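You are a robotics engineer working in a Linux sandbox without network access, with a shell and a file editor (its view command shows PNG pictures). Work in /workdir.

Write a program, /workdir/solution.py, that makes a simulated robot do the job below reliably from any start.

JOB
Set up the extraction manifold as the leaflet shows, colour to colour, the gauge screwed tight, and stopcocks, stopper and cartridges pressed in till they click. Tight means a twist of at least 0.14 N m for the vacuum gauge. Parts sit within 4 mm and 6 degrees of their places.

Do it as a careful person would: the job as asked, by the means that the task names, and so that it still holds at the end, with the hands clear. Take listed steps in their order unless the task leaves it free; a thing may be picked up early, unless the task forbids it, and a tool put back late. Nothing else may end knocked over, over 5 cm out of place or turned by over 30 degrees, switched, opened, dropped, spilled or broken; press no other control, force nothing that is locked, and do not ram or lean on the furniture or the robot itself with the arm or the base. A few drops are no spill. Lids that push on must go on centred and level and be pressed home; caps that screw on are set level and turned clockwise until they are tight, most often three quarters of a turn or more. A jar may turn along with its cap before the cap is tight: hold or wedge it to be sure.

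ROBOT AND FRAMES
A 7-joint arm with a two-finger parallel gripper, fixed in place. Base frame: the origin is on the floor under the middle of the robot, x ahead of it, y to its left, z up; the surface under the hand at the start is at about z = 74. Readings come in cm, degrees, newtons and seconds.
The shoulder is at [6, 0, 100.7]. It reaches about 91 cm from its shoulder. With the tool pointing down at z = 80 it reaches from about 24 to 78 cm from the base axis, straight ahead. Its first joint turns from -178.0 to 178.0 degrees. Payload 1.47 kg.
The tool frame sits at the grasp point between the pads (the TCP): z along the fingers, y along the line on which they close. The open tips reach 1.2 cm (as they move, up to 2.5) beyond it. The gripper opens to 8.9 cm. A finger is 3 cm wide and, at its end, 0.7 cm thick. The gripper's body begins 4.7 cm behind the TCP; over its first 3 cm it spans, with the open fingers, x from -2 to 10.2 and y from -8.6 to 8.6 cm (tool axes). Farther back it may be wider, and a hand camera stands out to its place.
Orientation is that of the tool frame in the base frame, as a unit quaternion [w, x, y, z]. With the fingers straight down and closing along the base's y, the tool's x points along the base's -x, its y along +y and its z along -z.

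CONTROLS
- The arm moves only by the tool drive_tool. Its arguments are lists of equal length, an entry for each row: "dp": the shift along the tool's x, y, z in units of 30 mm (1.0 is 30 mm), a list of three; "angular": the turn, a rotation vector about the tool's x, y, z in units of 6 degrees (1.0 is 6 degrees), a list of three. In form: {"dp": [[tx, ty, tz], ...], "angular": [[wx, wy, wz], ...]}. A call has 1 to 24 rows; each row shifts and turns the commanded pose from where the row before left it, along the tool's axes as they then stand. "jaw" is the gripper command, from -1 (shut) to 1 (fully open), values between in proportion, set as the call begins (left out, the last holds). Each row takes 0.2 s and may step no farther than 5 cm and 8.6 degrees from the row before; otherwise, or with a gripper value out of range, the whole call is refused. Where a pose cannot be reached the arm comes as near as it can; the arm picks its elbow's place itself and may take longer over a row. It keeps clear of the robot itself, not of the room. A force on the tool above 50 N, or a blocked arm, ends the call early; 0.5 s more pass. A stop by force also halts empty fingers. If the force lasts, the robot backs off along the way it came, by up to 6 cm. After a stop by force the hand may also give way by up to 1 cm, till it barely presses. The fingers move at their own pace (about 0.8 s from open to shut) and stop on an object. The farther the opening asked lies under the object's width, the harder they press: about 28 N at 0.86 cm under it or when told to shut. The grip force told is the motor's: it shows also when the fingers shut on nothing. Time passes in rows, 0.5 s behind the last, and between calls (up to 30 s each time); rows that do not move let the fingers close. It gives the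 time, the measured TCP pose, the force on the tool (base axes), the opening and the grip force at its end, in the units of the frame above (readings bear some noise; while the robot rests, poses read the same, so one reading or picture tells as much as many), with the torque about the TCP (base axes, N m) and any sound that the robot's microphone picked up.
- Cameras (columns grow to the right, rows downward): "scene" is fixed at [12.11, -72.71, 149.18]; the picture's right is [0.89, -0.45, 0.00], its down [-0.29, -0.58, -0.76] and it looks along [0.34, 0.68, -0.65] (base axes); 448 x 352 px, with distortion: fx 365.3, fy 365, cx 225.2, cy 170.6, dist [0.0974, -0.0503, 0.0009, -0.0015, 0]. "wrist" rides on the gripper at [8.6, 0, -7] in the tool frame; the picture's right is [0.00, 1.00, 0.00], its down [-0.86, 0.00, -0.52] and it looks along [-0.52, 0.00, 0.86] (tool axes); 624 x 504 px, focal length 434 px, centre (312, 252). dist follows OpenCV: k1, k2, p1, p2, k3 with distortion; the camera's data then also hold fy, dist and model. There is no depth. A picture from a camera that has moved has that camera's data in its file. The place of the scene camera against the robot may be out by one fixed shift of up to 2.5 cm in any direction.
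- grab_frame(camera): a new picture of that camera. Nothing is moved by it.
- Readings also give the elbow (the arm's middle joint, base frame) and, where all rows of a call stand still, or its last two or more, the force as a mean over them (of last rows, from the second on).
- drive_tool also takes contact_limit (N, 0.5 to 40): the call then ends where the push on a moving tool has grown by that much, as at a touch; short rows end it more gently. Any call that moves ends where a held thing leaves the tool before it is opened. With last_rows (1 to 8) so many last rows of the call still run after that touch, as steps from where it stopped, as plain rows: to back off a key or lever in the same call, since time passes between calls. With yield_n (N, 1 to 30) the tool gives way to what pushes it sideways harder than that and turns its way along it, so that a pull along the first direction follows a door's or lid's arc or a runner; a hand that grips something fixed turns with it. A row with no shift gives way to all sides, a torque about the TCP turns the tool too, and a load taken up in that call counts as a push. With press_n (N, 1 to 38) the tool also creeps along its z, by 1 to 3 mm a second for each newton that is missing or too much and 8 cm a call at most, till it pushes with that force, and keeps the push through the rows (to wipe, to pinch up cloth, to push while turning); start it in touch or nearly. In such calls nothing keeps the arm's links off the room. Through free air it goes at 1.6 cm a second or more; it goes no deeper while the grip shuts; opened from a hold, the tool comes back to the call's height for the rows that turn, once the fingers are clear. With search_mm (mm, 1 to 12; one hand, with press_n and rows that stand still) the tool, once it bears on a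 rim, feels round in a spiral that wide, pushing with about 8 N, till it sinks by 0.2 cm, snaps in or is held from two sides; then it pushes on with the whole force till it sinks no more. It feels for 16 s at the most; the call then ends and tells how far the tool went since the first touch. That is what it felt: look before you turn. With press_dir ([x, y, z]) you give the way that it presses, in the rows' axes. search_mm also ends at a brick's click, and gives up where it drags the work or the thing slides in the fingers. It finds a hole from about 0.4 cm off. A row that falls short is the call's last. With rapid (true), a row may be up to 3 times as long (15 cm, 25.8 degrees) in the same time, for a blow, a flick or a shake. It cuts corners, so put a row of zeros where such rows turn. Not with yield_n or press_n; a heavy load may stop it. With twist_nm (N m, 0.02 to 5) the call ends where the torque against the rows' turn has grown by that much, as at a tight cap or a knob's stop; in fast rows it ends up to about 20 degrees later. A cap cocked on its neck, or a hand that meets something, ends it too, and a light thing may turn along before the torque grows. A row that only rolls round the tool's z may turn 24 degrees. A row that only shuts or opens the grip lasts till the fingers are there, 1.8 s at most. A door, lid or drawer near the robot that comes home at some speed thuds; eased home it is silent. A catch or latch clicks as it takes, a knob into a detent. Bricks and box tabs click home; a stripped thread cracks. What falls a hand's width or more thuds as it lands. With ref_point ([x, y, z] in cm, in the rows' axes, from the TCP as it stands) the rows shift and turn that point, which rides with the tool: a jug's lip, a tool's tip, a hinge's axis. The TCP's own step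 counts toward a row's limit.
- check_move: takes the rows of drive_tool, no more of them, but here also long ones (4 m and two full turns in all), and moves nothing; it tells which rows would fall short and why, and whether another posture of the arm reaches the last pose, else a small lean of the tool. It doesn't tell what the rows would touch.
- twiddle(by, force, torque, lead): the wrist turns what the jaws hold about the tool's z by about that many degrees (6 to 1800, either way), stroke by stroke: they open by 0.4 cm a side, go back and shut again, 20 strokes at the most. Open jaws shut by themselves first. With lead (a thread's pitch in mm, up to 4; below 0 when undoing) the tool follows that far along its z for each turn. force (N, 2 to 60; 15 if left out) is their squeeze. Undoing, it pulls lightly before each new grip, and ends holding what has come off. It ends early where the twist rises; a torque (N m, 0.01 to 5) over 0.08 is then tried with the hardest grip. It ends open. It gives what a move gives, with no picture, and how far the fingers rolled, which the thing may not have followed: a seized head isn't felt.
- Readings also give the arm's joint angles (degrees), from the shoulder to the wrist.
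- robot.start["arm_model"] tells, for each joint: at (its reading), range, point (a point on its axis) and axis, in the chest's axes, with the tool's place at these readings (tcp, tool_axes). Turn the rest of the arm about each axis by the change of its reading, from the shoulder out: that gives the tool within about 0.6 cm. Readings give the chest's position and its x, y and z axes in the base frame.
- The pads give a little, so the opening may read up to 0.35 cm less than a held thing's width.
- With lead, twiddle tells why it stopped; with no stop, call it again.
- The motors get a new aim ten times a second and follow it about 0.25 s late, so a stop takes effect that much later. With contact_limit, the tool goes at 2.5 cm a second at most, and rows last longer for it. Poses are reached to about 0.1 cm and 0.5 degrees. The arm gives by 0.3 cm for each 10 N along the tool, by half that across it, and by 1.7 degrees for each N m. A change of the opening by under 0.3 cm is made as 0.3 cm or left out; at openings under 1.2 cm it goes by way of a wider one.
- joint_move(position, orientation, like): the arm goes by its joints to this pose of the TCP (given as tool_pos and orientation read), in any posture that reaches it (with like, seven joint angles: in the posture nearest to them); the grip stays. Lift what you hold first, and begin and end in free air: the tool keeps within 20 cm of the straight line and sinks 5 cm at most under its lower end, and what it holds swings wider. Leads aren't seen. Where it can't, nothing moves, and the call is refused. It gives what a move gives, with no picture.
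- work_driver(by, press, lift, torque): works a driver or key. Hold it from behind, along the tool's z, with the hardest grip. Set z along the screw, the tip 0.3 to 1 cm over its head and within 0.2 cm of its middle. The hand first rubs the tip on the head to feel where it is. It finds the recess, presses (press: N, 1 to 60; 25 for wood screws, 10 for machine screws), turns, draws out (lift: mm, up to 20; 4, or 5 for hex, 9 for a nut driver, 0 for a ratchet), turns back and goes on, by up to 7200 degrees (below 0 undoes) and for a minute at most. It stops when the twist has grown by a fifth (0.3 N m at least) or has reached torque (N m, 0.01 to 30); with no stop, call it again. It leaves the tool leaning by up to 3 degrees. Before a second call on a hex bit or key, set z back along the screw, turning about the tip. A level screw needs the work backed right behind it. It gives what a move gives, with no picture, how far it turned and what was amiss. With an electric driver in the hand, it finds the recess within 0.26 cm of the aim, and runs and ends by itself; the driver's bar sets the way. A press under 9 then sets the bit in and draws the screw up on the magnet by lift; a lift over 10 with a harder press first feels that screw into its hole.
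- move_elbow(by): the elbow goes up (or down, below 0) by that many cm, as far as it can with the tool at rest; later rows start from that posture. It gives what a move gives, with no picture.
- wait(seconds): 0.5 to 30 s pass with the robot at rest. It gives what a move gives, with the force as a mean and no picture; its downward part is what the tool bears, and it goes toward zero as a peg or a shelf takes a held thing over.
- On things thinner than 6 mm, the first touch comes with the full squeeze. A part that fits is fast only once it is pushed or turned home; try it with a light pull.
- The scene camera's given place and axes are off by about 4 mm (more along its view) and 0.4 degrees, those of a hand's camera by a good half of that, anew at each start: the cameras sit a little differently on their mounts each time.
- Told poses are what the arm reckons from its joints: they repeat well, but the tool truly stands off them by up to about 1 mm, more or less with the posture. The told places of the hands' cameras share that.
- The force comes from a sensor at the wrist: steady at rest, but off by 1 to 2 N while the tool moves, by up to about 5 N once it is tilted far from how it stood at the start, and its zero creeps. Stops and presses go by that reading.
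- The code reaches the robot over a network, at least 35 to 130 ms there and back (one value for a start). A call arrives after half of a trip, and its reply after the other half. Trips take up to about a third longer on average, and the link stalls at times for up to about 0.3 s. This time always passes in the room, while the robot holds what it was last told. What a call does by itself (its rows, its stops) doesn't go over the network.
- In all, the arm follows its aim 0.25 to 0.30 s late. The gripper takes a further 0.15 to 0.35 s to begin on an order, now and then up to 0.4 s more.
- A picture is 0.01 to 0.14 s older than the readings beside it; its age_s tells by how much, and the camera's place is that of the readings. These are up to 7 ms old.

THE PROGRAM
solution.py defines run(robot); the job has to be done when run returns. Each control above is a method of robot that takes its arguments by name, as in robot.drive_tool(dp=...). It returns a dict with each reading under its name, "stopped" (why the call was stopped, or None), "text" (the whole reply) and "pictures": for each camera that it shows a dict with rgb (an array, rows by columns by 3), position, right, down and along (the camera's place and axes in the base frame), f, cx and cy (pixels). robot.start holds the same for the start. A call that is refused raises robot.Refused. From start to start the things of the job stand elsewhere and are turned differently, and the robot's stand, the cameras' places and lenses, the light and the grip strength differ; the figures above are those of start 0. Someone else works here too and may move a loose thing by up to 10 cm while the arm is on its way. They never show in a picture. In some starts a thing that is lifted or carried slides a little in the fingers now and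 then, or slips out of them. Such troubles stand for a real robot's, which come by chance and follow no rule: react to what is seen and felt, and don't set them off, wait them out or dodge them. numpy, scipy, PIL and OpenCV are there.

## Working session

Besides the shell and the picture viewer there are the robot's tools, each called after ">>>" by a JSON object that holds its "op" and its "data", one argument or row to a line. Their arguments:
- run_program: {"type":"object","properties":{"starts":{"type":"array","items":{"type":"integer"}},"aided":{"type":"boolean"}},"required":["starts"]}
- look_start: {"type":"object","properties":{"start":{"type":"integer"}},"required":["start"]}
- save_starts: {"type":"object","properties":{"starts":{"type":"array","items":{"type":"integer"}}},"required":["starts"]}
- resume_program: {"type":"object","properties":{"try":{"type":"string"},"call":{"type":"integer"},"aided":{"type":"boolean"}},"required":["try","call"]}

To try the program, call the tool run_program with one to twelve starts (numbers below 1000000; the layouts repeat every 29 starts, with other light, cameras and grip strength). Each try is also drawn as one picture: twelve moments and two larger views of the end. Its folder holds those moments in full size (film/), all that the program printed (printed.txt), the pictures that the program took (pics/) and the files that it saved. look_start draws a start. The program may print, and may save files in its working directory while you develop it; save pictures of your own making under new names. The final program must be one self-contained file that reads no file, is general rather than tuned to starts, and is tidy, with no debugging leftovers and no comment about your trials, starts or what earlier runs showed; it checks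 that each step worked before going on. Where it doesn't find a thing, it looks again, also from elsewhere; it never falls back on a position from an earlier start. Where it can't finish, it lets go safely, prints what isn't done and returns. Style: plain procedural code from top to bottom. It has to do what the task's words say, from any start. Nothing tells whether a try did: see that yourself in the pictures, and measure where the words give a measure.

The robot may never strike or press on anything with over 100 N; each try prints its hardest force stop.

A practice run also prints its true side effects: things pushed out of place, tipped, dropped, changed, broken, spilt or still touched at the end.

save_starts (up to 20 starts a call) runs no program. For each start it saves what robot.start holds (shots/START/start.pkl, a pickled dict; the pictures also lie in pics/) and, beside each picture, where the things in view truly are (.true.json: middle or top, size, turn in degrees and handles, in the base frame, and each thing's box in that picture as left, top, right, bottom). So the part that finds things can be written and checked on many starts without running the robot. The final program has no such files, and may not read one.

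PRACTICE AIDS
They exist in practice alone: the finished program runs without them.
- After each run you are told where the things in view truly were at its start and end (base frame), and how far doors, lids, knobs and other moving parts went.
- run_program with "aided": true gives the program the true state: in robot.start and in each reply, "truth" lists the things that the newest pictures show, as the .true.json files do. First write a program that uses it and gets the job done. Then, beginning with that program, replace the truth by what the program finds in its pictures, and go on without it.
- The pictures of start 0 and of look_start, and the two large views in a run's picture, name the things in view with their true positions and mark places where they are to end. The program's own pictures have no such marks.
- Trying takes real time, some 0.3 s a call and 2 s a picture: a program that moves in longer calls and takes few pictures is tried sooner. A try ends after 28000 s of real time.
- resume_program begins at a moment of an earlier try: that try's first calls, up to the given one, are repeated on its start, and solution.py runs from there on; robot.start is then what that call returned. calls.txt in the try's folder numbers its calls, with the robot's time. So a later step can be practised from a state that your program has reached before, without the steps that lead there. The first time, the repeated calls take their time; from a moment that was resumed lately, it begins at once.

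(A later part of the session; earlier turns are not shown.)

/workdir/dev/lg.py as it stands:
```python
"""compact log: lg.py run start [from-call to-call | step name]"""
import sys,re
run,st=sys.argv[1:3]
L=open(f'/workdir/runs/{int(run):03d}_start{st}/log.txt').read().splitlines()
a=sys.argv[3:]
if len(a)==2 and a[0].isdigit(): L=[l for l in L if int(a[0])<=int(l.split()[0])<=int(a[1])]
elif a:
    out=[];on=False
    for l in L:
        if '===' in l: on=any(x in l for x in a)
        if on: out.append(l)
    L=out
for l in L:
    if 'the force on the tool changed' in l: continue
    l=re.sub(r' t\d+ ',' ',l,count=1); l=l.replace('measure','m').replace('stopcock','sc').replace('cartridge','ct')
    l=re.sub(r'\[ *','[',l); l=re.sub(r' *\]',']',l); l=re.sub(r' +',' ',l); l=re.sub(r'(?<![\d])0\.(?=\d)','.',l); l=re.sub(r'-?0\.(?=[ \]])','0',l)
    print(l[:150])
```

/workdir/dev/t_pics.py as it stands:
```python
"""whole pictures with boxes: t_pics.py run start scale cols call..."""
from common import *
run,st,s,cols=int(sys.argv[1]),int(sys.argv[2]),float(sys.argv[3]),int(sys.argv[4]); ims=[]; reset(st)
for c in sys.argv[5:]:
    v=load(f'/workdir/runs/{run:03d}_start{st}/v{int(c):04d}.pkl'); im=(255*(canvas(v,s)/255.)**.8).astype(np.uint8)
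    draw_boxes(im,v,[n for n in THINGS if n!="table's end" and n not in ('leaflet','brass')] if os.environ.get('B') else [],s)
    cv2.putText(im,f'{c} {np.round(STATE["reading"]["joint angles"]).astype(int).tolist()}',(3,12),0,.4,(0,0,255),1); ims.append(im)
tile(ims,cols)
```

>>> {"op": "run_program", "data": {
  "starts": [11,13,14,30,31,32,34,35,36,38,39,41]
}}

```text
start 11: the program ran to its end; ended at 2695 s after 1453 calls; force stops 0; side effects: none; picture: runs/024_start11/film.png
truly, at the start (base frame, cm): collection rack middle [19.7, 39.5, 79.6], turned -31.0 degrees; manifold lid middle [22.6, 81.7, 77.3], turned 27.0 degrees; red collection tube middle [12.3, 59.9, 79.5], turned -48.0 degrees; yellow collection tube middle [5.5, 67.5, 79.5], turned -48.0 degrees; green collection tube middle [14.6, 57.4, 79.5], turned -48.0 degrees; blue collection tube middle [7.7, 65.0, 79.5], turned -48.0 degrees; purple collection tube middle [10.0, 62.4, 79.5], turned -48.0 degrees; red stopcock middle [57.1, 43.1, 74.7], turned 73.0 degrees; red extraction cartridge middle [73.5, 39.9, 74.9], turned -157.0 degrees; yellow stopcock middle [72.6, 9.6, 74.5], turned -106.0 degrees; yellow extraction cartridge middle [70.8, 30.7, 74.9], turned -25.0 degrees; green stopcock middle [52.6, 31.7, 74.5], turned 8.0 degrees; green extraction cartridge middle [29.3, 24.4, 74.9], turned -83.0 degrees; blue stopcock middle [38.0, 13.0, 74.7], turned -122.0 degrees; blue extraction cartridge middle [37.3, 28.7, 74.9], turned -157.0 degrees; purple stopcock middle [40.4, 18.9, 74.5], turned -110.0 degrees
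truly, at the end (base frame, cm): collection rack middle [37.3, 39.4, 80.4], turned -53.0 degrees; manifold lid middle [37.3, 39.1, 87.3], turned -53.0 degrees; red stopcock middle [32.0, 45.7, 90.1], turned -52.0 degrees; red extraction cartridge middle [32.1, 45.8, 94.9], turned -168.0 degrees; yellow stopcock middle [33.8, 43.3, 90.1], turned -53.0 degrees; yellow extraction cartridge middle [34.0, 43.4, 94.9], turned -64.0 degrees; green stopcock middle [35.6, 40.9, 90.1], turned -53.0 degrees; green extraction cartridge middle [35.7, 40.9, 94.9], turned -66.0 degrees; blue stopcock middle [38.7, 37.0, 90.1], turned -52.0 degrees; blue extraction cartridge middle [14.9, 41.1, 74.9], turned -128.0 degrees; purple stopcock middle [40.5, 34.6, 90.1], turned -52.0 degrees; purple extraction cartridge middle [56.7, -1.3, 74.9], turned -110.0 degrees; blanking stopper middle [42.5, 32.3, 89.6], turned 126.0 degrees; vacuum gauge middle [47.8, 25.5, 83.3], turned -99.0 degrees; vacuum tank middle [39.3, 36.6, 80.4], turned -53.0 degrees; collection tube stand middle [10.0, 62.4, 76.0], turned -48.0 degrees
At the stopper: the stopper was not where it had been.
At the stopper: the fingers did not get a true hold on the stopper.
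At the blue stopcock: the blue stopcock has turned in the fingers.
At the red cartridge: the red cartridge slipped out of the fingers.
At the blue cartridge: the hand met something on its way in.
At the blue cartridge: the lid is not to be found.
At the blue cartridge: the hand met something on its way in.
At the blue cartridge: the hand met something on its way in.
At the blue cartridge: the hand met something on its way in.
Stopped: the blue cartridge could not be put in its place.
Not done: lid, blue cartridge, purple cartridge

start 13: the program ran to its end; ended at 2104 s after 1169 calls; force stops 0; side effects: none; picture: runs/024_start13/film.png
truly, at the start (base frame, cm): collection rack middle [44.9, 39.4, 79.6], turned -81.0 degrees; manifold lid middle [61.5, 39.0, 77.3], turned -79.0 degrees; red collection tube middle [33.0, 36.1, 79.5], turned -92.0 degrees; yellow collection tube middle [33.4, 46.3, 79.5], turned -92.0 degrees; green collection tube middle [32.9, 32.7, 79.5], turned -92.0 degrees; blue collection tube middle [33.3, 42.9, 79.5], turned -92.0 degrees; purple collection tube middle [33.2, 39.5, 79.5], turned -92.0 degrees; red stopcock middle [43.9, -4.4, 74.7], turned 154.0 degrees; red extraction cartridge middle [57.0, -41.0, 74.9], turned -125.0 degrees; yellow stopcock middle [54.0, -9.4, 74.5], turned 29.0 degrees; yellow extraction cartridge middle [36.0, -2.9, 74.9], turned 68.0 degrees; green stopcock middle [66.7, 16.3, 74.5], turned 59.0 degrees; green extraction cartridge middle [42.8, -9.3, 74.9], turned 160.0 degrees; blue stopcock middle [52.0, -18.5, 74.5], turned 1.0 degrees; blue extraction cartridge middle [65.5, 6.9, 74.9], turned -94.0 degrees; purple stopcock middle [67.7, -3.1, 74.5], turned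 76.0 degrees
truly, at the end (base frame, cm): collection rack middle [52.2, 12.6, 80.4], turned -90.0 degrees; manifold lid middle [52.0, 12.4, 87.3], turned -90.0 degrees; red collection tube middle [52.2, 21.1, 80.3], turned -75.0 degrees; red stopcock middle [51.9, 20.9, 90.1], turned -90.0 degrees; red extraction cartridge middle [52.0, 20.9, 94.9], turned -126.0 degrees; yellow stopcock middle [51.8, 17.9, 90.1], turned -90.0 degrees; yellow extraction cartridge middle [52.0, 17.9, 94.9], turned -52.0 degrees; green stopcock middle [51.8, 14.9, 90.1], turned -90.0 degrees; green extraction cartridge middle [52.0, 14.9, 94.9], turned -99.0 degrees; blue stopcock middle [51.8, 9.9, 90.1], turned -89.0 degrees; blue extraction cartridge middle [52.1, 9.9, 94.9], turned -11.0 degrees; purple stopcock middle [51.8, 6.9, 90.1], turned -90.0 degrees; purple extraction cartridge middle [52.0, 7.0, 94.9], turned -108.0 degrees; blanking stopper middle [52.0, 3.9, 89.6], turned 0.0 degrees; vacuum gauge middle [52.0, -4.7, 83.3], turned 31.0 degrees; vacuum tank middle [52.0, 9.2, 80.4], turned -90.0 degrees
At the purple stopcock: the purple stopcock has turned in the fingers.
At the red cartridge: the red cartridge was not where it had been.
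The manifold is set up.

start 14: the program ran to its end; ended at 2142 s after 1150 calls; force stops 0; side effects: none; picture: runs/024_start14/film.png
truly, at the start (base frame, cm): collection rack middle [44.6, 51.1, 79.6], turned -73.0 degrees; manifold lid middle [60.0, 42.7, 77.3], turned -98.0 degrees; red collection tube middle [32.0, 30.6, 79.5], turned -94.0 degrees; yellow collection tube middle [32.7, 40.8, 79.5], turned -94.0 degrees; green collection tube middle [31.8, 27.2, 79.5], turned -94.0 degrees; blue collection tube middle [32.4, 37.4, 79.5], turned -94.0 degrees; purple collection tube middle [32.2, 34.0, 79.5], turned -94.0 degrees; red stopcock middle [44.6, -2.9, 74.7], turned -73.0 degrees; red extraction cartridge middle [52.5, -20.8, 74.9], turned 93.0 degrees; yellow stopcock middle [40.2, -7.6, 74.5], turned 91.0 degrees; yellow extraction cartridge middle [36.8, 1.6, 74.9], turned -22.0 degrees; green stopcock middle [61.6, -3.6, 74.5], turned -115.0 degrees; green extraction cartridge middle [67.1, -13.3, 74.9], turned 110.0 degrees; blue stopcock middle [48.3, -29.7, 74.5], turned -5.0 degrees; blue extraction cartridge middle [37.8, 10.8, 74.9], turned 34.0 degrees; purple stopcock middle [32.8, -5.4, 74.5], turned 46.0 degrees
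truly, at the end (base frame, cm): collection rack middle [52.1, 12.7, 80.4], turned -90.0 degrees; manifold lid middle [51.9, 12.4, 87.3], turned -90.0 degrees; red collection tube middle [52.1, 21.2, 80.3], turned -88.0 degrees; red stopcock middle [51.7, 20.9, 90.1], turned -90.0 degrees; red extraction cartridge middle [51.9, 20.9, 94.9], turned 32.0 degrees; yellow stopcock middle [51.7, 17.9, 90.1], turned -91.0 degrees; yellow extraction cartridge middle [51.9, 17.9, 94.9], turned -112.0 degrees; green stopcock middle [51.7, 14.9, 90.1], turned -90.0 degrees; green extraction cartridge middle [51.9, 14.9, 94.9], turned -108.0 degrees; blue stopcock middle [51.7, 9.9, 90.1], turned -90.0 degrees; blue extraction cartridge middle [51.8, 10.0, 95.0], turned -64.0 degrees; purple stopcock middle [51.7, 6.9, 90.1], turned -90.0 degrees; purple extraction cartridge middle [51.9, 6.9, 94.9], turned -60.0 degrees; blanking stopper middle [51.9, 3.9, 89.6], turned 4.0 degrees; vacuum gauge middle [52.0, -4.7, 83.3], turned -30.0 degrees; vacuum tank middle [52.0, 9.3, 80.4], turned -90.0 degrees
The manifold is set up.

start 30: the program ran to its end; ended at 2331 s after 1266 calls; force stops 0; side effects: none; picture: runs/024_start30/film.png
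truly, at the start (base frame, cm): collection rack middle [40.6, 31.4, 79.6], turned -93.0 degrees; manifold lid middle [55.9, 32.6, 77.3], turned -107.0 degrees; red collection tube middle [31.7, 27.2, 79.5], turned -88.0 degrees; yellow collection tube middle [31.4, 37.4, 79.5], turned -88.0 degrees; green collection tube middle [31.8, 23.8, 79.5], turned -88.0 degrees; blue collection tube middle [31.5, 34.0, 79.5], turned -88.0 degrees; purple collection tube middle [31.6, 30.6, 79.5], turned -88.0 degrees; red stopcock middle [59.2, 4.2, 74.7], turned -143.0 degrees; red extraction cartridge middle [62.4, -24.3, 74.9], turned 90.0 degrees; yellow stopcock middle [39.6, -3.9, 74.5], turned 2.0 degrees; yellow extraction cartridge middle [71.9, -30.3, 74.9], turned -123.0 degrees; green stopcock middle [33.1, -45.7, 74.5], turned 45.0 degrees; green extraction cartridge middle [23.0, -37.9, 74.8], turned -73.0 degrees; blue stopcock middle [55.5, -8.0, 74.5], turned 15.0 degrees; blue extraction cartridge middle [60.5, -15.9, 74.9], turned -34.0 degrees; purple stopcock middle [26.9, -6.0, 74.5], turned 79.0 degrees
truly, at the end (base frame, cm): collection rack middle [47.0, 2.4, 80.4], turned -90.0 degrees; manifold lid middle [46.9, 2.4, 87.3], turned -90.0 degrees; red stopcock middle [46.8, 10.9, 90.1], turned -90.0 degrees; red extraction cartridge middle [47.0, 10.9, 94.9], turned 33.0 degrees; yellow stopcock middle [46.8, 7.9, 90.1], turned -90.0 degrees; yellow extraction cartridge middle [47.0, 7.9, 94.9], turned -88.0 degrees; green stopcock middle [46.8, 4.9, 90.1], turned -90.0 degrees; green extraction cartridge middle [46.9, 4.9, 94.9], turned -62.0 degrees; blue stopcock middle [46.7, -0.1, 90.1], turned -89.0 degrees; blue extraction cartridge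 middle [46.9, -0.1, 94.9], turned -63.0 degrees; purple stopcock middle [46.7, -3.1, 90.1], turned -89.0 degrees; purple extraction cartridge middle [46.9, -3.1, 94.9], turned -17.0 degrees; blanking stopper middle [46.9, -6.1, 89.6], turned -12.0 degrees; vacuum gauge middle [46.9, -14.7, 83.3], turned -37.0 degrees; vacuum tank middle [47.0, -0.8, 80.4], turned -90.0 degrees; leaflet middle [79.1, 0.1, 87.3], turned -82.0 degrees
At the lid: the lid slipped out of the fingers.
At the yellow stopcock: the yellow stopcock slipped out of the fingers.
At the green stopcock: the green stopcock has turned in the fingers.
The manifold is set up.

start 31: the program ran to its end; ended at 2099 s after 1196 calls; force stops 0; side effects: none; picture: runs/024_start31/film.png
truly, at the start (base frame, cm): collection rack middle [2.6, 72.6, 79.6], turned -22.0 degrees; manifold lid middle [25.5, 72.2, 77.3], turned -44.0 degrees; red collection tube middle [-2.8, 59.8, 79.5], turned -45.0 degrees; yellow collection tube middle [-9.9, 67.1, 79.5], turned -45.0 degrees; green collection tube middle [-0.4, 57.4, 79.5], turned -45.0 degrees; blue collection tube middle [-7.6, 64.6, 79.5], turned -45.0 degrees; purple collection tube middle [-5.2, 62.2, 79.5], turned -45.0 degrees; red stopcock middle [19.4, 40.0, 74.7], turned -124.0 degrees; red extraction cartridge middle [38.5, 59.5, 74.9], turned 52.0 degrees; yellow stopcock middle [46.1, 52.2, 74.5], turned 97.0 degrees; yellow extraction cartridge middle [43.4, 12.3, 74.9], turned -11.0 degrees; green stopcock middle [36.8, 29.4, 74.5], turned 43.0 degrees; green extraction cartridge middle [67.1, 26.7, 74.9], turned 121.0 degrees; blue stopcock middle [54.7, 16.1, 74.7], turned -83.0 degrees; blue extraction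 cartridge middle [62.1, 40.5, 74.9], turned -2.0 degrees; purple stopcock middle [14.5, 53.8, 74.5], turned 85.0 degrees
truly, at the end (base frame, cm): collection rack middle [24.5, 56.2, 80.4], turned -45.0 degrees; manifold lid middle [24.4, 56.2, 87.3], turned -45.0 degrees; red stopcock middle [18.2, 62.0, 90.1], turned -46.0 degrees; red extraction cartridge middle [18.4, 62.2, 94.9], turned 20.0 degrees; yellow stopcock middle [20.4, 59.9, 90.1], turned -45.0 degrees; yellow extraction cartridge middle [20.5, 60.1, 94.9], turned 114.0 degrees; green stopcock middle [22.5, 57.8, 90.1], turned -45.0 degrees; green extraction cartridge middle [22.6, 58.0, 94.9], turned -51.0 degrees; blue stopcock middle [26.0, 54.3, 90.1], turned -45.0 degrees; blue extraction cartridge middle [26.2, 54.4, 94.9], turned 22.0 degrees; purple stopcock middle [28.2, 52.2, 90.1], turned -45.0 degrees; purple extraction cartridge middle [28.3, 52.3, 94.9], turned -24.0 degrees; blanking stopper middle [30.4, 50.2, 89.6], turned 30.0 degrees; vacuum gauge middle [36.5, 44.0, 83.3], turned 108.0 degrees; vacuum tank middle [26.7, 53.9, 80.4], turned -45.0 degrees; gauge stand middle [31.6, 25.0, 74.9], turned -68.0 degrees
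At the yellow stopcock: the yellow stopcock has turned in the fingers.
At the green stopcock: the green stopcock has turned in the fingers.
At the yellow cartridge: the yellow cartridge slipped out of the fingers.
The manifold is set up.

start 32: the program ran to its end; ended at 2135 s after 1152 calls; force stops 0; side effects: none; picture: runs/024_start32/film.png
truly, at the start (base frame, cm): collection rack middle [45.0, 39.4, 79.6], turned -92.0 degrees; manifold lid middle [60.3, 39.6, 77.3], turned -86.0 degrees; red collection tube middle [36.0, 32.9, 79.5], turned -85.0 degrees; yellow collection tube middle [35.2, 43.1, 79.5], turned -85.0 degrees; green collection tube middle [36.3, 29.5, 79.5], turned -85.0 degrees; blue collection tube middle [35.5, 39.7, 79.5], turned -85.0 degrees; purple collection tube middle [35.8, 36.3, 79.5], turned -85.0 degrees; red stopcock middle [64.9, 2.2, 74.7], turned 158.0 degrees; red extraction cartridge middle [70.1, -19.9, 74.9], turned -39.0 degrees; yellow stopcock middle [46.4, -13.7, 74.5], turned 76.0 degrees; yellow extraction cartridge middle [32.7, -40.5, 74.9], turned -47.0 degrees; green stopcock middle [41.7, -23.9, 74.5], turned -16.0 degrees; green extraction cartridge middle [37.4, -16.6, 74.9], turned -128.0 degrees; blue stopcock middle [35.7, 5.8, 74.5], turned -160.0 degrees; blue extraction cartridge middle [62.6, -5.7, 74.9], turned 11.0 degrees; purple stopcock middle [61.4, -14.0, 74.5], turned -13.0 degrees
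truly, at the end (base frame, cm): collection rack middle [52.1, 7.7, 80.4], turned -90.0 degrees; manifold lid middle [51.9, 7.5, 87.3], turned -90.0 degrees; red stopcock middle [51.8, 16.0, 90.1], turned -89.0 degrees; red extraction cartridge middle [52.0, 16.0, 94.9], turned -3.0 degrees; yellow stopcock middle [51.8, 13.0, 90.1], turned -90.0 degrees; yellow extraction cartridge middle [52.0, 13.0, 94.9], turned -83.0 degrees; green stopcock middle [51.8, 10.0, 90.1], turned -90.0 degrees; green extraction cartridge middle [52.0, 10.0, 95.0], turned -49.0 degrees; blue stopcock middle [51.7, 5.0, 90.1], turned -91.0 degrees; blue extraction cartridge middle [51.9, 5.0, 94.9], turned 48.0 degrees; purple stopcock middle [51.7, 2.0, 90.1], turned -91.0 degrees; purple extraction cartridge middle [51.9, 2.1, 94.9], turned -110.0 degrees; blanking stopper middle [51.9, -1.0, 89.6], turned -63.0 degrees; vacuum gauge middle [52.0, -9.7, 83.3], turned -16.0 degrees; vacuum tank middle [52.0, 4.3, 80.4], turned -90.0 degrees; leaflet middle [80.4, 7.3, 87.3], turned -89.0 degrees
At the purple stopcock: the fingers did not get a true hold on the purple stopcock.
The manifold is set up.

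start 34: the program ran to its end; ended at 2113 s after 1173 calls; force stops 0; side effects: none; picture: runs/024_start34/film.png
truly, at the start (base frame, cm): collection rack middle [54.6, 55.8, 79.6], turned -89.0 degrees; manifold lid middle [75.0, 52.3, 77.3], turned 169.0 degrees; red collection tube middle [35.2, 35.8, 79.5], turned -80.0 degrees; yellow collection tube middle [33.4, 45.8, 79.5], turned -80.0 degrees; green collection tube middle [35.8, 32.4, 79.5], turned -80.0 degrees; blue collection tube middle [34.0, 42.5, 79.5], turned -80.0 degrees; purple collection tube middle [34.6, 39.1, 79.5], turned -80.0 degrees; red stopcock middle [40.1, 6.3, 74.7], turned -44.0 degrees; red extraction cartridge middle [65.6, -7.7, 74.9], turned 6.0 degrees; yellow stopcock middle [33.3, -21.4, 74.5], turned -33.0 degrees; yellow extraction cartridge middle [44.8, -27.3, 75.4], turned -63.0 degrees; green stopcock middle [67.8, 19.5, 74.5], turned -41.0 degrees; green extraction cartridge middle [65.3, -16.6, 74.9], turned -108.0 degrees; blue stopcock middle [42.2, -0.4, 74.5], turned -109.0 degrees; blue extraction cartridge middle [60.7, 3.4, 74.9], turned 10.0 degrees; purple stopcock middle [38.5, -20.0, 74.5], turned -50.0 degrees
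truly, at the end (base frame, cm): collection rack middle [52.1, 22.6, 80.4], turned -90.0 degrees; manifold lid middle [51.9, 22.5, 87.3], turned -90.0 degrees; red stopcock middle [51.7, 31.0, 90.1], turned -90.0 degrees; red extraction cartridge middle [51.9, 31.0, 94.9], turned 92.0 degrees; yellow stopcock middle [51.7, 28.0, 90.1], turned -90.0 degrees; yellow extraction cartridge middle [51.9, 28.1, 94.9], turned -79.0 degrees; green stopcock middle [51.7, 25.0, 90.1], turned -90.0 degrees; green extraction cartridge middle [51.9, 25.1, 94.9], turned -110.0 degrees; blue stopcock middle [51.7, 20.0, 90.1], turned -90.0 degrees; blue extraction cartridge middle [51.9, 20.0, 94.9], turned -65.0 degrees; purple stopcock middle [51.7, 17.0, 90.1], turned -89.0 degrees; purple extraction cartridge middle [51.9, 17.0, 94.9], turned -63.0 degrees; blanking stopper middle [51.9, 14.0, 89.6], turned -92.0 degrees; vacuum gauge middle [52.0, 5.3, 83.3], turned -60.0 degrees; vacuum tank middle [52.0, 19.3, 80.4], turned -90.0 degrees; collection tube stand middle [34.6, 39.1, 76.0], turned -80.0 degrees
At the stopper: the fingers did not get a true hold on the stopper.
The manifold is set up.

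start 35: the program ran to its end; ended at 2033 s after 1142 calls; force stops 0; side effects: none; picture: runs/024_start35/film.png
truly, at the start (base frame, cm): collection rack middle [6.1, 67.3, 79.6], turned -31.0 degrees; manifold lid middle [15.9, 81.9, 77.3], turned 126.0 degrees; red collection tube middle [0.5, 55.3, 79.5], turned -49.0 degrees; yellow collection tube middle [-6.2, 63.0, 79.5], turned -49.0 degrees; green collection tube middle [2.7, 52.7, 79.5], turned -49.0 degrees; blue collection tube middle [-4.0, 60.4, 79.5], turned -49.0 degrees; purple collection tube middle [-1.7, 57.9, 79.5], turned -49.0 degrees; red stopcock middle [82.9, 30.9, 74.7], turned -23.0 degrees; red extraction cartridge middle [69.2, 15.3, 74.9], turned 100.0 degrees; yellow stopcock middle [35.2, 28.0, 74.5], turned -24.0 degrees; yellow extraction cartridge middle [60.8, 18.6, 74.9], turned 115.0 degrees; green stopcock middle [21.1, 30.9, 74.5], turned 48.0 degrees; green extraction cartridge middle [52.5, 42.6, 74.9], turned 71.0 degrees; blue stopcock middle [43.1, 29.8, 74.7], turned -159.0 degrees; blue extraction cartridge middle [26.2, 38.9, 74.9], turned 73.0 degrees; purple stopcock middle [60.5, 39.3, 74.5], turned 161.0 degrees
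truly, at the end (base frame, cm): collection rack middle [31.4, 49.2, 80.4], turned -46.0 degrees; manifold lid middle [31.5, 49.1, 87.3], turned -45.0 degrees; red collection tube middle [25.4, 55.3, 80.3], turned -45.0 degrees; red stopcock middle [25.4, 54.9, 90.1], turned -46.0 degrees; red extraction cartridge middle [25.5, 55.1, 94.9], turned 39.0 degrees; yellow stopcock middle [27.5, 52.8, 90.1], turned -45.0 degrees; yellow extraction cartridge middle [27.6, 53.0, 94.9], turned -24.0 degrees; green stopcock middle [29.6, 50.7, 90.1], turned -45.0 degrees; green extraction cartridge middle [29.7, 50.8, 94.9], turned -56.0 degrees; blue stopcock middle [33.1, 47.1, 90.1], turned -45.0 degrees; blue extraction cartridge middle [33.2, 47.3, 94.9], turned 11.0 degrees; purple stopcock middle [35.2, 45.0, 90.1], turned -45.0 degrees; purple extraction cartridge middle [35.3, 45.2, 94.9], turned -35.0 degrees; blanking stopper middle [37.5, 43.0, 89.6], turned 42.0 degrees; vacuum gauge middle [43.6, 36.9, 83.3], turned -49.0 degrees; vacuum tank middle [33.7, 46.8, 80.4], turned -45.0 degrees
At the red stopcock: the red stopcock slipped out of the fingers.
The manifold is set up.

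start 36: the program ran to its end; ended at 2074 s after 1130 calls; force stops 0; side effects: none; picture: runs/024_start36/film.png
truly, at the start (base frame, cm): collection rack middle [40.6, 21.9, 79.6], turned -86.0 degrees; manifold lid middle [65.9, 49.7, 77.3], turned -76.0 degrees; red collection tube middle [42.8, 44.1, 79.5], turned -64.0 degrees; yellow collection tube middle [38.4, 53.3, 79.5], turned -64.0 degrees; green collection tube middle [44.3, 41.0, 79.5], turned -64.0 degrees; blue collection tube middle [39.8, 50.2, 79.5], turned -64.0 degrees; purple collection tube middle [41.3, 47.1, 79.5], turned -64.0 degrees; red stopcock middle [66.5, 18.6, 74.7], turned -67.0 degrees; red extraction cartridge middle [74.3, -16.9, 74.9], turned 177.0 degrees; yellow stopcock middle [52.0, -20.3, 74.7], turned -131.0 degrees; yellow extraction cartridge middle [39.7, -7.0, 74.9], turned -15.0 degrees; green stopcock middle [72.3, -24.9, 74.5], turned -15.0 degrees; green extraction cartridge middle [64.8, -8.6, 74.9], turned -35.0 degrees; blue stopcock middle [43.8, -39.6, 74.5], turned -74.0 degrees; blue extraction cartridge middle [34.4, -2.4, 74.9], turned -179.0 degrees; purple stopcock middle [31.2, 6.2, 74.5], turned -105.0 degrees
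truly, at the end (base frame, cm): collection rack middle [52.1, 12.6, 80.4], turned -90.0 degrees; manifold lid middle [51.9, 12.4, 87.3], turned -90.0 degrees; red stopcock middle [51.7, 20.9, 90.1], turned -90.0 degrees; red extraction cartridge middle [51.9, 20.9, 94.9], turned 0.0 degrees; yellow stopcock middle [51.7, 17.9, 90.1], turned -90.0 degrees; yellow extraction cartridge middle [51.9, 17.9, 94.9], turned -96.0 degrees; green stopcock middle [51.7, 14.9, 90.1], turned -90.0 degrees; green extraction cartridge middle [51.9, 14.9, 95.0], turned -92.0 degrees; blue stopcock middle [51.7, 9.9, 90.1], turned -91.0 degrees; blue extraction cartridge middle [51.9, 9.9, 94.9], turned -57.0 degrees; purple stopcock middle [51.7, 6.9, 90.1], turned -90.0 degrees; purple extraction cartridge middle [51.9, 7.0, 94.9], turned -64.0 degrees; blanking stopper middle [51.9, 3.9, 89.6], turned -7.0 degrees; vacuum gauge middle [52.0, -4.7, 83.3], turned -50.0 degrees; vacuum tank middle [52.0, 9.2, 80.4], turned -90.0 degrees; leaflet middle [85.5, 10.2, 87.3], turned -88.0 degrees
The manifold is set up.

start 38: the program ran to its end; ended at 2579 s after 1383 calls; force stops 0; side effects: none; picture: runs/024_start38/film.png
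truly, at the start (base frame, cm): collection rack middle [47.1, 37.6, 79.6], turned -93.0 degrees; manifold lid middle [61.7, 39.9, 77.3], turned -89.0 degrees; red collection tube middle [35.4, 30.5, 79.5], turned -90.0 degrees; yellow collection tube middle [35.3, 40.7, 79.5], turned -90.0 degrees; green collection tube middle [35.4, 27.1, 79.5], turned -90.0 degrees; blue collection tube middle [35.4, 37.3, 79.5], turned -90.0 degrees; purple collection tube middle [35.4, 33.9, 79.5], turned -90.0 degrees; red stopcock middle [30.4, 4.0, 74.7], turned 82.0 degrees; red extraction cartridge middle [51.4, -20.9, 74.9], turned 177.0 degrees; yellow stopcock middle [52.4, -47.6, 74.5], turned 59.0 degrees; yellow extraction cartridge middle [67.6, -20.3, 74.9], turned -94.0 degrees; green stopcock middle [63.2, -7.5, 74.5], turned -115.0 degrees; green extraction cartridge middle [71.4, -41.3, 74.9], turned 117.0 degrees; blue stopcock middle [41.5, -42.5, 74.7], turned -110.0 degrees; blue extraction cartridge middle [50.9, -27.6, 74.9], turned -18.0 degrees; purple stopcock middle [75.6, -32.2, 74.5], turned 121.0 degrees
truly, at the end (base frame, cm): collection rack middle [52.0, 7.6, 80.4], turned -90.0 degrees; manifold lid middle [52.0, 7.4, 87.3], turned -90.0 degrees; red stopcock middle [51.8, 15.9, 90.1], turned -90.0 degrees; red extraction cartridge middle [52.0, 15.9, 94.9], turned -45.0 degrees; yellow stopcock middle [51.8, 12.9, 90.1], turned -90.0 degrees; yellow extraction cartridge middle [52.0, 12.9, 94.9], turned -57.0 degrees; green stopcock middle [51.8, 9.9, 90.1], turned -89.0 degrees; green extraction cartridge middle [52.0, 9.9, 94.9], turned -50.0 degrees; blue stopcock middle [51.8, 4.9, 90.1], turned -93.0 degrees; blue extraction cartridge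 middle [52.0, 4.9, 94.9], turned 179.0 degrees; purple stopcock middle [51.8, 1.9, 90.1], turned -89.0 degrees; purple extraction cartridge middle [52.0, 2.0, 95.0], turned -99.0 degrees; blanking stopper middle [52.0, -1.1, 89.6], turned -4.0 degrees; vacuum gauge middle [51.9, -9.7, 83.3], turned -37.0 degrees; vacuum tank middle [52.0, 4.2, 80.4], turned -90.0 degrees; collection tube stand middle [35.4, 33.9, 76.0], turned -90.0 degrees
At the green stopcock: the green stopcock has turned in the fingers.
At the blue stopcock: the blue stopcock slipped out of the fingers.
At the purple stopcock: the purple stopcock slipped out of the fingers.
At the red cartridge: the fingers met something beside the red cartridge.
At the red cartridge: the fingers met something beside the red cartridge.
At the red cartridge: the fingers met something beside the red cartridge.
At the red cartridge: the fingers met something beside the red cartridge.
At the red cartridge: the fingers met something beside the red cartridge.
At the purple cartridge: the purple cartridge would not go into the purple stopcock.
The manifold is set up.

start 39: the program ran to its end; ended at 1940 s after 1100 calls; force stops 0; side effects: none; picture: runs/024_start39/film.png
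truly, at the start (base frame, cm): collection rack middle [49.4, 45.8, 79.6], turned -78.0 degrees; manifold lid middle [65.8, 48.8, 77.3], turned 75.0 degrees; red collection tube middle [35.2, 37.0, 79.5], turned -92.0 degrees; yellow collection tube middle [35.6, 47.2, 79.5], turned -92.0 degrees; green collection tube middle [35.1, 33.6, 79.5], turned -92.0 degrees; blue collection tube middle [35.5, 43.8, 79.5], turned -92.0 degrees; purple collection tube middle [35.3, 40.4, 79.5], turned -92.0 degrees; red stopcock middle [40.6, -37.8, 74.7], turned -27.0 degrees; red extraction cartridge middle [38.5, 1.2, 74.9], turned 100.0 degrees; yellow stopcock middle [40.5, -8.6, 74.5], turned 117.0 degrees; yellow extraction cartridge middle [58.0, -39.1, 74.9], turned -46.0 degrees; green stopcock middle [41.1, 9.5, 74.5], turned 98.0 degrees; green extraction cartridge middle [68.5, 13.9, 74.9], turned 57.0 degrees; blue stopcock middle [48.8, -41.2, 74.5], turned -27.0 degrees; blue extraction cartridge middle [34.0, -11.0, 74.9], turned -70.0 degrees; purple stopcock middle [51.6, -13.4, 74.5], turned -98.0 degrees
truly, at the end (base frame, cm): collection rack middle [52.1, 12.6, 80.4], turned -90.0 degrees; manifold lid middle [52.0, 12.4, 87.3], turned -90.0 degrees; red collection tube middle [52.1, 21.2, 80.3], turned -90.0 degrees; red stopcock middle [51.8, 20.9, 90.1], turned -90.0 degrees; red extraction cartridge middle [52.0, 20.9, 94.9], turned 89.0 degrees; yellow stopcock middle [51.8, 17.9, 90.1], turned -89.0 degrees; yellow extraction cartridge middle [52.0, 17.9, 94.9], turned -109.0 degrees; green stopcock middle [51.8, 14.9, 90.1], turned -90.0 degrees; green extraction cartridge middle [52.0, 14.9, 94.9], turned -113.0 degrees; blue stopcock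 middle [51.8, 9.9, 90.1], turned -89.0 degrees; blue extraction cartridge middle [52.0, 9.9, 94.9], turned -52.0 degrees; purple stopcock middle [51.8, 6.9, 90.1], turned -90.0 degrees; purple extraction cartridge middle [52.1, 6.8, 94.9], turned -66.0 degrees; blanking stopper middle [52.0, 3.9, 89.6], turned -22.0 degrees; vacuum gauge middle [52.0, -4.7, 83.3], turned -76.0 degrees; vacuum tank middle [52.0, 9.2, 80.4], turned -90.0 degrees
The manifold is set up.

start 41: the program ran to its end; ended at 2149 s after 1180 calls; force stops 0; side effects: none; picture: runs/024_start41/film.png
truly, at the start (base frame, cm): collection rack middle [9.1, 62.6, 79.6], turned -47.0 degrees; manifold lid middle [21.6, 77.8, 77.3], turned 58.0 degrees; red collection tube middle [6.0, 47.4, 79.5], turned -48.0 degrees; yellow collection tube middle [-0.8, 55.0, 79.5], turned -48.0 degrees; green collection tube middle [8.3, 44.9, 79.5], turned -48.0 degrees; blue collection tube middle [1.5, 52.5, 79.5], turned -48.0 degrees; purple collection tube middle [3.8, 49.9, 79.5], turned -48.0 degrees; red stopcock middle [42.7, 22.7, 74.5], turned -51.0 degrees; red extraction cartridge middle [35.0, 30.7, 74.9], turned -88.0 degrees; yellow stopcock middle [39.6, 14.8, 74.5], turned -125.0 degrees; yellow extraction cartridge middle [68.9, 3.4, 74.9], turned -69.0 degrees; green stopcock middle [40.8, 51.5, 74.5], turned -47.0 degrees; green extraction cartridge middle [77.0, 39.9, 74.9], turned -88.0 degrees; blue stopcock middle [56.3, -2.8, 74.5], turned 25.0 degrees; blue extraction cartridge middle [27.7, 23.7, 74.9], turned -43.0 degrees; purple stopcock middle [65.3, 36.3, 74.5], turned 124.0 degrees
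truly, at the end (base frame, cm): collection rack middle [35.0, 45.7, 80.4], turned -45.0 degrees; manifold lid middle [35.0, 45.7, 87.3], turned -45.0 degrees; red stopcock middle [28.8, 51.6, 90.1], turned -46.0 degrees; red extraction cartridge middle [29.0, 51.7, 94.9], turned 46.0 degrees; yellow stopcock middle [31.0, 49.4, 90.1], turned -45.0 degrees; yellow extraction cartridge middle [31.1, 49.6, 94.9], turned -27.0 degrees; green stopcock middle [33.1, 47.3, 90.1], turned -44.0 degrees; green extraction cartridge middle [33.2, 47.4, 94.9], turned -14.0 degrees; blue stopcock middle [36.6, 43.7, 90.1], turned -46.0 degrees; blue extraction cartridge middle [36.7, 43.9, 95.0], turned 5.0 degrees; purple stopcock middle [38.7, 41.6, 90.1], turned -45.0 degrees; purple extraction cartridge middle [38.8, 41.7, 95.0], turned -61.0 degrees; blanking stopper middle [40.9, 39.6, 89.6], turned -18.0 degrees; vacuum gauge middle [47.1, 33.3, 83.3], turned 29.0 degrees; vacuum tank middle [37.3, 43.3, 80.4], turned -45.0 degrees; collection tube stand middle [3.8, 49.9, 76.0], turned -48.0 degrees
At the gauge: the gauge was not where it had been.
At the green stopcock: the fingers did not get a true hold on the green stopcock.
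The manifold is set up.
```

```bash
cd /workdir/dev; python lg.py 24 11 "blue cartridge" | head -70; grep -h deviates /workdir/runs/024_start*/log.txt | wc -l;  grep deviates /workdir/runs/024_start*/log.txt | cut -c19-160 | head -30; grep -h refused /workdir/runs/024_start*/log.txt | wc -l
```

```text
1173 === blue ct
1179 m blue ct .99 d[-.26 .06 .03] r[5.9 0 1.3] at [40.66 30.19 75.08]
1179 m blue ct .99 d[-.42 -.64 .04] r[7.4 0 2.4] at [40.66 30.19 75.09]
1179 plan blue ct -> None cost 17.2 ease 1 berth .15 hold 4.3 w1.6 pitch -20 head -0 seat [20.7 36.7 75.1] -27
1184 m blue ct .97 d[.01 .02 .06] r[-.6 0 -.2] at [40.66 30.17 75.11]
1188 gap 1.55 for 1.56
1192 deviates [44. -4. 10 138. 26. 52. 64.] [54. -4. 0 139. 26. 52. 64.]
1193 deviates [45. -2. 10 140 27. 49. 62.] [54. -2. 0 140 27. 48. 63.]
1199 m blue ct .93 d[.01 -.44 -.02] r[5.1 0 .9] at [20.52 36.3 75.03]
1199 plan blue ct -> blue sc cost 3.9 ease 1 berth .15 hold 3.3 w1.6 pitch 52 head 0 seat [0 0 6.6] -135
1202 deviates [44. -5. 11. 138. 26. 53. 64.] [54. -5. 0 139. 25. 53. 65.]
1206 m blue ct .99 d[-.02 -.06 .02] r[1.1 0 .2] at [20.48 36.25 75.07]
1208 touch -.02
1212 gap 1.44 for 1.56
1215 deviates [86. -5. 6. 117. -44. 96. 124.] [93. -5. -1. 117. -44. 97. 124.]
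1217 TROUBLE blue ct: the hand met something on its way in
1226 m blue ct .99 d[.04 -.07 .02] r[1.4 -.1 .2] at [18.76 37.88 75.07]
1230 m blue ct 1.00 d[.06 .38 .01] r[-3.6 0 -1.] at [18.8 37.93 75.06]
1230 m blue ct 1.00 d[-.02 .06 .01] r[-.1 0 0] at [18.8 37.93 75.06]
1230 plan blue ct -> blue sc cost 5.5 ease 1 berth .15 hold 4.6 w1.6 pitch 45 head 0 seat [0 0 6.6] -135
1234 m blue ct .99 d[.01 -.05 .02] r[0 0 0] at [18.76 37.89 75.07]
1236 touch -.01
1240 gap 1.44 for 1.56
1251 m blue ct .58 d[-.01 -.03 -.02] r[.5 .1 0] at [36.61 43.81 100.95]
1251 m lid .04 d[.2 .63 -.01] r[-.1 -.1 -1.] at [35.14 46.29 84.02]
1255 m lid .00 d[0 0 0] r[0 0 0] at [34.94 45.66 84.03]
1255 m lid .00 d[0 0 0] r[0 0 0] at [34.94 45.66 84.03]
1258 m tank .60 d[-.94 -1.02 0] r[0 0 2.6] at [34.04 44.69 74.]
1261 m lid .04 d[-.82 -.09 .02] r[0 0 -2.8] at [33.15 44.56 84.02]
1261 m lid .04 d[-.82 -.09 .02] r[0 0 -2.8] at [33.15 44.56 84.02]
1261 searching lid None
1264 searching lid 11
1294 searching lid -5
1327 TROUBLE blue ct: the lid is not to be found
1328 deviates [82. 7. 6. 96. -30 112. 138.] [88. 7. 0 97. -29. 111. 138.]
1335 m blue ct .97 d[-.51 -.08 0] r[2. 0 .7] at [18.41 38.32 75.05]
1339 m blue ct 1.00 d[.08 .36 .02] r[-3.6 0 -.9] at [18.43 38.36 75.07]
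1339 m blue ct 1.00 d[-.02 .04 .01] r[-.1 0 0] at [18.43 38.36 75.06]
1339 plan blue ct -> blue sc cost 10.4 ease 1 berth .15 hold 9.6 w1.6 pitch 45 head 0 seat [0 0 6.6] -135
1344 m blue ct .99 d[.02 -.03 .02] r[.2 0 0] at [18.42 38.33 75.07]
1346 touch .00
1350 gap 1.44 for 1.56
1359 TROUBLE blue ct: the hand met something on its way in
1370 m blue ct .99 d[-.04 -.09 .01] r[.5 0 .1] at [18.69 37.94 75.06]
1375 m blue ct 1.00 d[.05 .41 .01] r[-5.5 0 -1.6] at [18.71 37.98 75.06]
1375 m blue ct 1.00 d[-.02 .04 .01] r[-.1 0 0] at [18.71 37.98 75.06]
1375 plan blue ct -> None cost 13.5 ease 1 berth .15 hold 1.3 w1.6 pitch -10 head 180 seat [12.3 43.5 75.1] -42
1379 m blue ct .84 d[-.02 0 .02] r[-.4 -.1 -.1] at [18.7 37.99 75.07]
1382 gap 1.55 for 1.5600000000000005
1389 m blue ct .84 d[.09 .05 .03] r[.3 -.1 0] at [12.37 43.47 75.08]
1389 plan blue ct -> blue sc cost 2.1 ease 1 berth .15 hold 1.6 w1.6 pitch 60 head 0 seat [0 0 6.6] -120
1391 deviates [72. 0 8. 131. -10 54. -51.] [81. 1. 0 131. -10 54. -51.]
1394 m blue ct .97 d[.01 -.06 .02] r[.5 0 .1] at [12.33 43.42 75.07]
1396 touch -.01
1400 gap 1.44 for 1.56
1402 way explored 1
1405 TROUBLE blue ct: the hand met something on its way in
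1406 way explored 2
1407 deviates [52. 31. 4. 41. 17. 126. 55.] [54. 31. -2. 41. 20 126. 53.]
1415 m blue ct .99 d[.05 -.03 .02] r[1.1 0 .2] at [12.29 43.43 75.07]
1421 m blue ct 1.00 d[.16 .31 .02] r[-2.8 0 -.7] at [12.38 43.45 75.07]
1421 m blue ct 1.00 d[.06 .07 .02] r[0 0 0] at [12.38 43.45 75.07]
1421 plan blue ct -> blue sc cost 3.7 ease 1 berth .15 hold 3.2 w1.6 pitch 52 head 0 seat [0 0 6.6] -120
1427 m blue ct 1.00 d[-.07 -.06 .03] r[.2 -.1 0] at [12.28 43.45 75.08]
1429 touch -.04
1431 gap 1.48 for 1.56
1436 deviates [40 52. 20 25. 9. 132. 46.] [42. 52. 12. 25. 15. 132. 44.]
1437 TROUBLE blue ct: the hand met something on its way in
1438 refused a move was refused: it found no way there; nothing moved
1439 deviates [67. 37. 16. 50 -16. 127. 92.] [70 37. 10 51. -13. 127. 91.]
261
start11/log.txt:147 t299 deviates [ 51.   0. -13. 108.  -0.  72. -22.] [ 37.   0.  -0. 107.  -0.  73. -22.]
start11/log.txt:288 t542 deviates [ 81.   0.   8. 145.   1. -20.  -1.] [ 89.   1.   0. 145.   1. -20.  -0.]
start11/log.txt:325 t606 deviates [ 74.  -4.  12. 149.  -2. -20.   2.] [ 86.  -4.   1. 149.   0. -21.  -0.]
start11/log.txt:381 t699 deviates [ 66.  53.   5.  34.  39.  64. -63.] [ 69.  54.  -3.  32.  46.  66. -65.]
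start11/log.txt:388 t711 deviates [ 16.   1.  14. 106.   7.  61. -38.] [ 29.   1.   1. 106.   8.  61. -39.]
start11/log.txt:414 t765 deviates [ 17.  -6.   6. 147.  43.  32. -91.] [ 24.  -6.  -1. 147.  42.  31. -90.]
start11/log.txt:430 t801 deviates [ 17.  -6.   6. 146.  43.  32. -91.] [ 23.  -6.  -1. 146.  42.  31. -89.]
start11/log.txt:435 t819 deviates [ 15.   4.   7. 128.  46.  50.  71.] [ 22.   4.   1. 128.  47.  50.  71.]
start11/log.txt:744 t1373 deviates [ 13.  -5.   6. 149.  12.  43.  42.] [ 20.  -5.  -0. 149.  11.  43.  42.]
start11/log.txt:753 t1387 deviates [ 46.  -0.  25. 134. -11.  52. -50.] [ 71.  -0.  -0. 134. -11.  52. -50.]
start11/log.txt:804 t1495 deviates [ 15.   0.  -6. 143.  44.  36. -73.] [  6.   0.   3. 143.  44.  36. -74.]
start11/log.txt:878 t1634 deviates [ 50.   2.   6. 112.  -0.  66.  11.] [ 56.   2.   0. 112.   0.  65.  11.]
start11/log.txt:936 t1726 deviates [  20.    0.   -9.  136.   29.   56. -127.] [  10.    0.    1.  136.   29.   56. -127.]
start11/log.txt:997 t1836 deviates [ 37.   1.  16. 115.  -0.  64.   8.] [ 53.   1.   0. 114.   0.  65.   7.]
start11/log.txt:1031 t1918 deviates [  61.   -4.    6.  118.   19.   76. -121.] [  67.   -4.    0.  118.   19.   76. -121.]
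start11/log.txt:1040 t1934 deviates [ 70.  -2.  11. 146. -10.  42.  24.] [ 81.  -2.   0. 146. -11.  43.  25.]
start11/log.txt:1051 t1953 deviates [ 91.  -5.   7. 120. -47.  73. 108.] [ 99.  -5.  -1. 120. -48.  74. 108.]
start11/log.txt:1192 t2253 deviates [ 44.  -4.  10. 138.  26.  52.  64.] [ 54.  -4.   0. 139.  26.  52.  64.]
start11/log.txt:1193 t2254 deviates [ 45.  -2.  10. 140.  27.  49.  62.] [ 54.  -2.   0. 140.  27.  48.  63.]
start11/log.txt:1202 t2273 deviates [ 44.  -5.  11. 138.  26.  53.  64.] [ 54.  -5.   0. 139.  25.  53.  65.]
start11/log.txt:1215 t2293 deviates [ 86.  -5.   6. 117. -44.  96. 124.] [ 93.  -5.  -1. 117. -44.  97. 124.]
start11/log.txt:1328 t2454 deviates [ 82.   7.   6.  96. -30. 112. 138.] [ 88.   7.  -0.  97. -29. 111. 138.]
start11/log.txt:1391 t2569 deviates [ 72.   0.   8. 131. -10.  54. -51.] [ 81.   1.  -0. 131. -10.  54. -51.]
start11/log.txt:1407 t2604 deviates [ 52.  31.   4.  41.  17. 126.  55.] [ 54.  31.  -2.  41.  20. 126.  53.]
start11/log.txt:1436 t2659 deviates [ 40.  52.  20.  25.   9. 132.  46.] [ 42.  52.  12.  25.  15. 132.  44.]
start11/log.txt:1439 t2672 deviates [ 67.  37.  16.  50. -16. 127.  92.] [ 70.  37.  10.  51. -13. 127.  91.]
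start13/log.txt:42 t53 deviates [-36.   6.   6. 125.  -1.  49.   0.] [-30.   6.  -0. 125.   0.  48.  -0.]
start13/log.txt:45 t57 deviates [-42.   3.   7. 130.  13.  45. -85.] [-36.   3.   0. 130.  14.  45. -85.]
start13/log.txt:111 t241 deviates [ 27.   1.  -8. 103.   0.  76.  10.] [ 19.   1.  -0. 103.  -0.  76.  10.]
start13/log.txt:115 t246 deviates [  3.  -1.  12. 110.   0.  71.  15.] [ 15.  -0.   0. 109.   0.  71.  15.]
20
```

```bash
cd /workdir/dev; awk '$1>=1160 && $1<=1260' ../runs/024_start11/log.txt | grep -v measure | cut -c1-190; awk '$1>=1340 && $1<=1460' ../runs/024_start11/log.txt | grep  "force on" | cut -c1-190; sed -n 1210,1219p ../runs/024_start11/calls.txt; B=1 python t_pics.py 24 11 0.55 3 1173 1206 1251 1255 1258 1261
```

```text
1164 t2174 drive_tool: stopped in row 11: the force on the tool changed by as much  heard None F[0.2, 0.0, 0.5] at [34.62, 46.35, 97.87]
1164 t2174 hop (0, 0) h0.69 off [ 0.01 -0.06]
1165 t2177 press 7 F[-1.0, -2.4, 7.0] at [33.24 47.38 99.23]
1166 t2194 search h0.33 off [0.04 0.05]
1167 t2195 press 7 F[1.2, -2.8, 6.8] at [33.21 47.42 98.95]
1168 t2197 drive_tool: None heard snap F[0.7, -1.9, 9.7] at [34.62, 46.36, 97.12]
1168 t2197 press 12 F[0.7, -1.9, 9.7] at [33.2  47.39 98.57]
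1169 t2199 press 2 F[2.6, 0.8, 2.5] at [33.18 47.38 98.57]
1173 t2204 seated green cartridge [ 0.02 -0.01  0.01] [-0.  -0.3 -0. ]
1173 t2204 === blue cartridge
1179 t2214 plan blue cartridge -> None cost 17.2 ease 1 berth 0.15 hold 4.3 w1.6 pitch -20 head -0 seat [20.7 36.7 75.1] -27
1188 t2243 gap 1.55 for 1.56
1192 t2253 deviates [ 44.  -4.  10. 138.  26.  52.  64.] [ 54.  -4.   0. 139.  26.  52.  64.]
1193 t2254 deviates [ 45.  -2.  10. 140.  27.  49.  62.] [ 54.  -2.   0. 140.  27.  48.  63.]
1195 t2261 drive_tool: stopped in row 18: the force on the tool changed by as much  heard None F[0.2, -0.7, -0.2] at [23.53, 35.21, 77.1]
1199 t2267 plan blue cartridge -> blue stopcock cost 3.9 ease 1 berth 0.15 hold 3.3 w1.6 pitch 52 head 0 seat [0.  0.  6.6] -135
1202 t2273 deviates [ 44.  -5.  11. 138.  26.  53.  64.] [ 54.  -5.   0. 139.  25.  53.  65.]
1208 t2284 drive_tool: stopped in row 15: the force on the tool changed by as much  heard None F[0.2, -0.2, 0.3] at [22.11, 35.38, 76.72]
1208 t2284 touch -0.02
1212 t2288 gap 1.44 for 1.56
1215 t2293 deviates [ 86.  -5.   6. 117. -44.  96. 124.] [ 93.  -5.  -1. 117. -44.  97. 124.]
1217 t2298 drive_tool: stopped in row 2: the force on the tool changed by as much a heard None F[0.5, -1.3, 2.3] at [36.56, 43.12, 103.49]
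1217 t2298 TROUBLE blue cartridge: the hand met something on its way in
1222 t2317 drive_tool: stopped in row 21: the force on the tool changed by as much  heard None F[0.5, -0.2, 0.4] at [19.89, 36.43, 76.91]
1230 t2327 plan blue cartridge -> blue stopcock cost 5.5 ease 1 berth 0.15 hold 4.6 w1.6 pitch 45 head 0 seat [0.  0.  6.6] -135
1236 t2338 drive_tool: stopped in row 15: the force on the tool changed by as much  heard None F[0.8, -0.6, 0.2] at [20.18, 36.14, 76.83]
1236 t2338 touch -0.01
1240 t2343 gap 1.44 for 1.56
1346 t2485 drive_tool: stopped in row 15: the force on the tool changed by as much  heard None F[0.5, -0.2, 0.1] at [19.85, 36.5, 76.84]
1359 t2503 drive_tool: stopped in row 3: the force on the tool changed by as much a heard None F[0.6, 0.1, 0.1] at [37.62, 42.98, 99.91]
1366 t2523 drive_tool: stopped in row 19: the force on the tool changed by as much  heard None F[0.3, -0.1, 0.4] at [20.13, 36.1, 76.98]
1385 t2561 drive_tool: stopped in row 16: the force on the tool changed by as much  heard None F[0.4, -0.4, 0.0] at [15.69, 40.43, 76.92]
1396 t2582 drive_tool: stopped in row 14: the force on the tool changed by as much  heard None F[0.6, -0.5, 0.3] at [13.44, 42.43, 76.56]
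1405 t2596 drive_tool: stopped in row 4: the force on the tool changed by as much a heard None F[0.4, -0.8, -0.3] at [34.74, 42.86, 103.85]
1411 t2614 drive_tool: stopped in row 22: the force on the tool changed by as much  heard None F[0.7, -0.3, 0.1] at [13.4, 42.5, 76.77]
1429 t2648 drive_tool: stopped in row 14: the force on the tool changed by as much  heard None F[0.7, -0.2, 0.0] at [13.73, 42.17, 76.71]
1437 t2661 drive_tool: stopped in row 4: the force on the tool changed by as much a heard None F[0.2, -0.6, 0.4] at [36.19, 43.13, 104.21]
1443 t2681 drive_tool: stopped in row 17: the force on the tool changed by as much  heard None F[0.7, -0.5, 0.4] at [13.64, 42.19, 76.93]
1210 2286.0 s drive_tool
1211 2286.9 s drive_tool
1212 2288.4 s drive_tool
1213 2289.5 s drive_tool
1214 2291.5 s drive_tool
1215 2293.0 s joint_move
1216 2296.3 s joint_move
1217 2297.9 s drive_tool
1218 2306.2 s drive_tool
1219 2310.0 s joint_move
```

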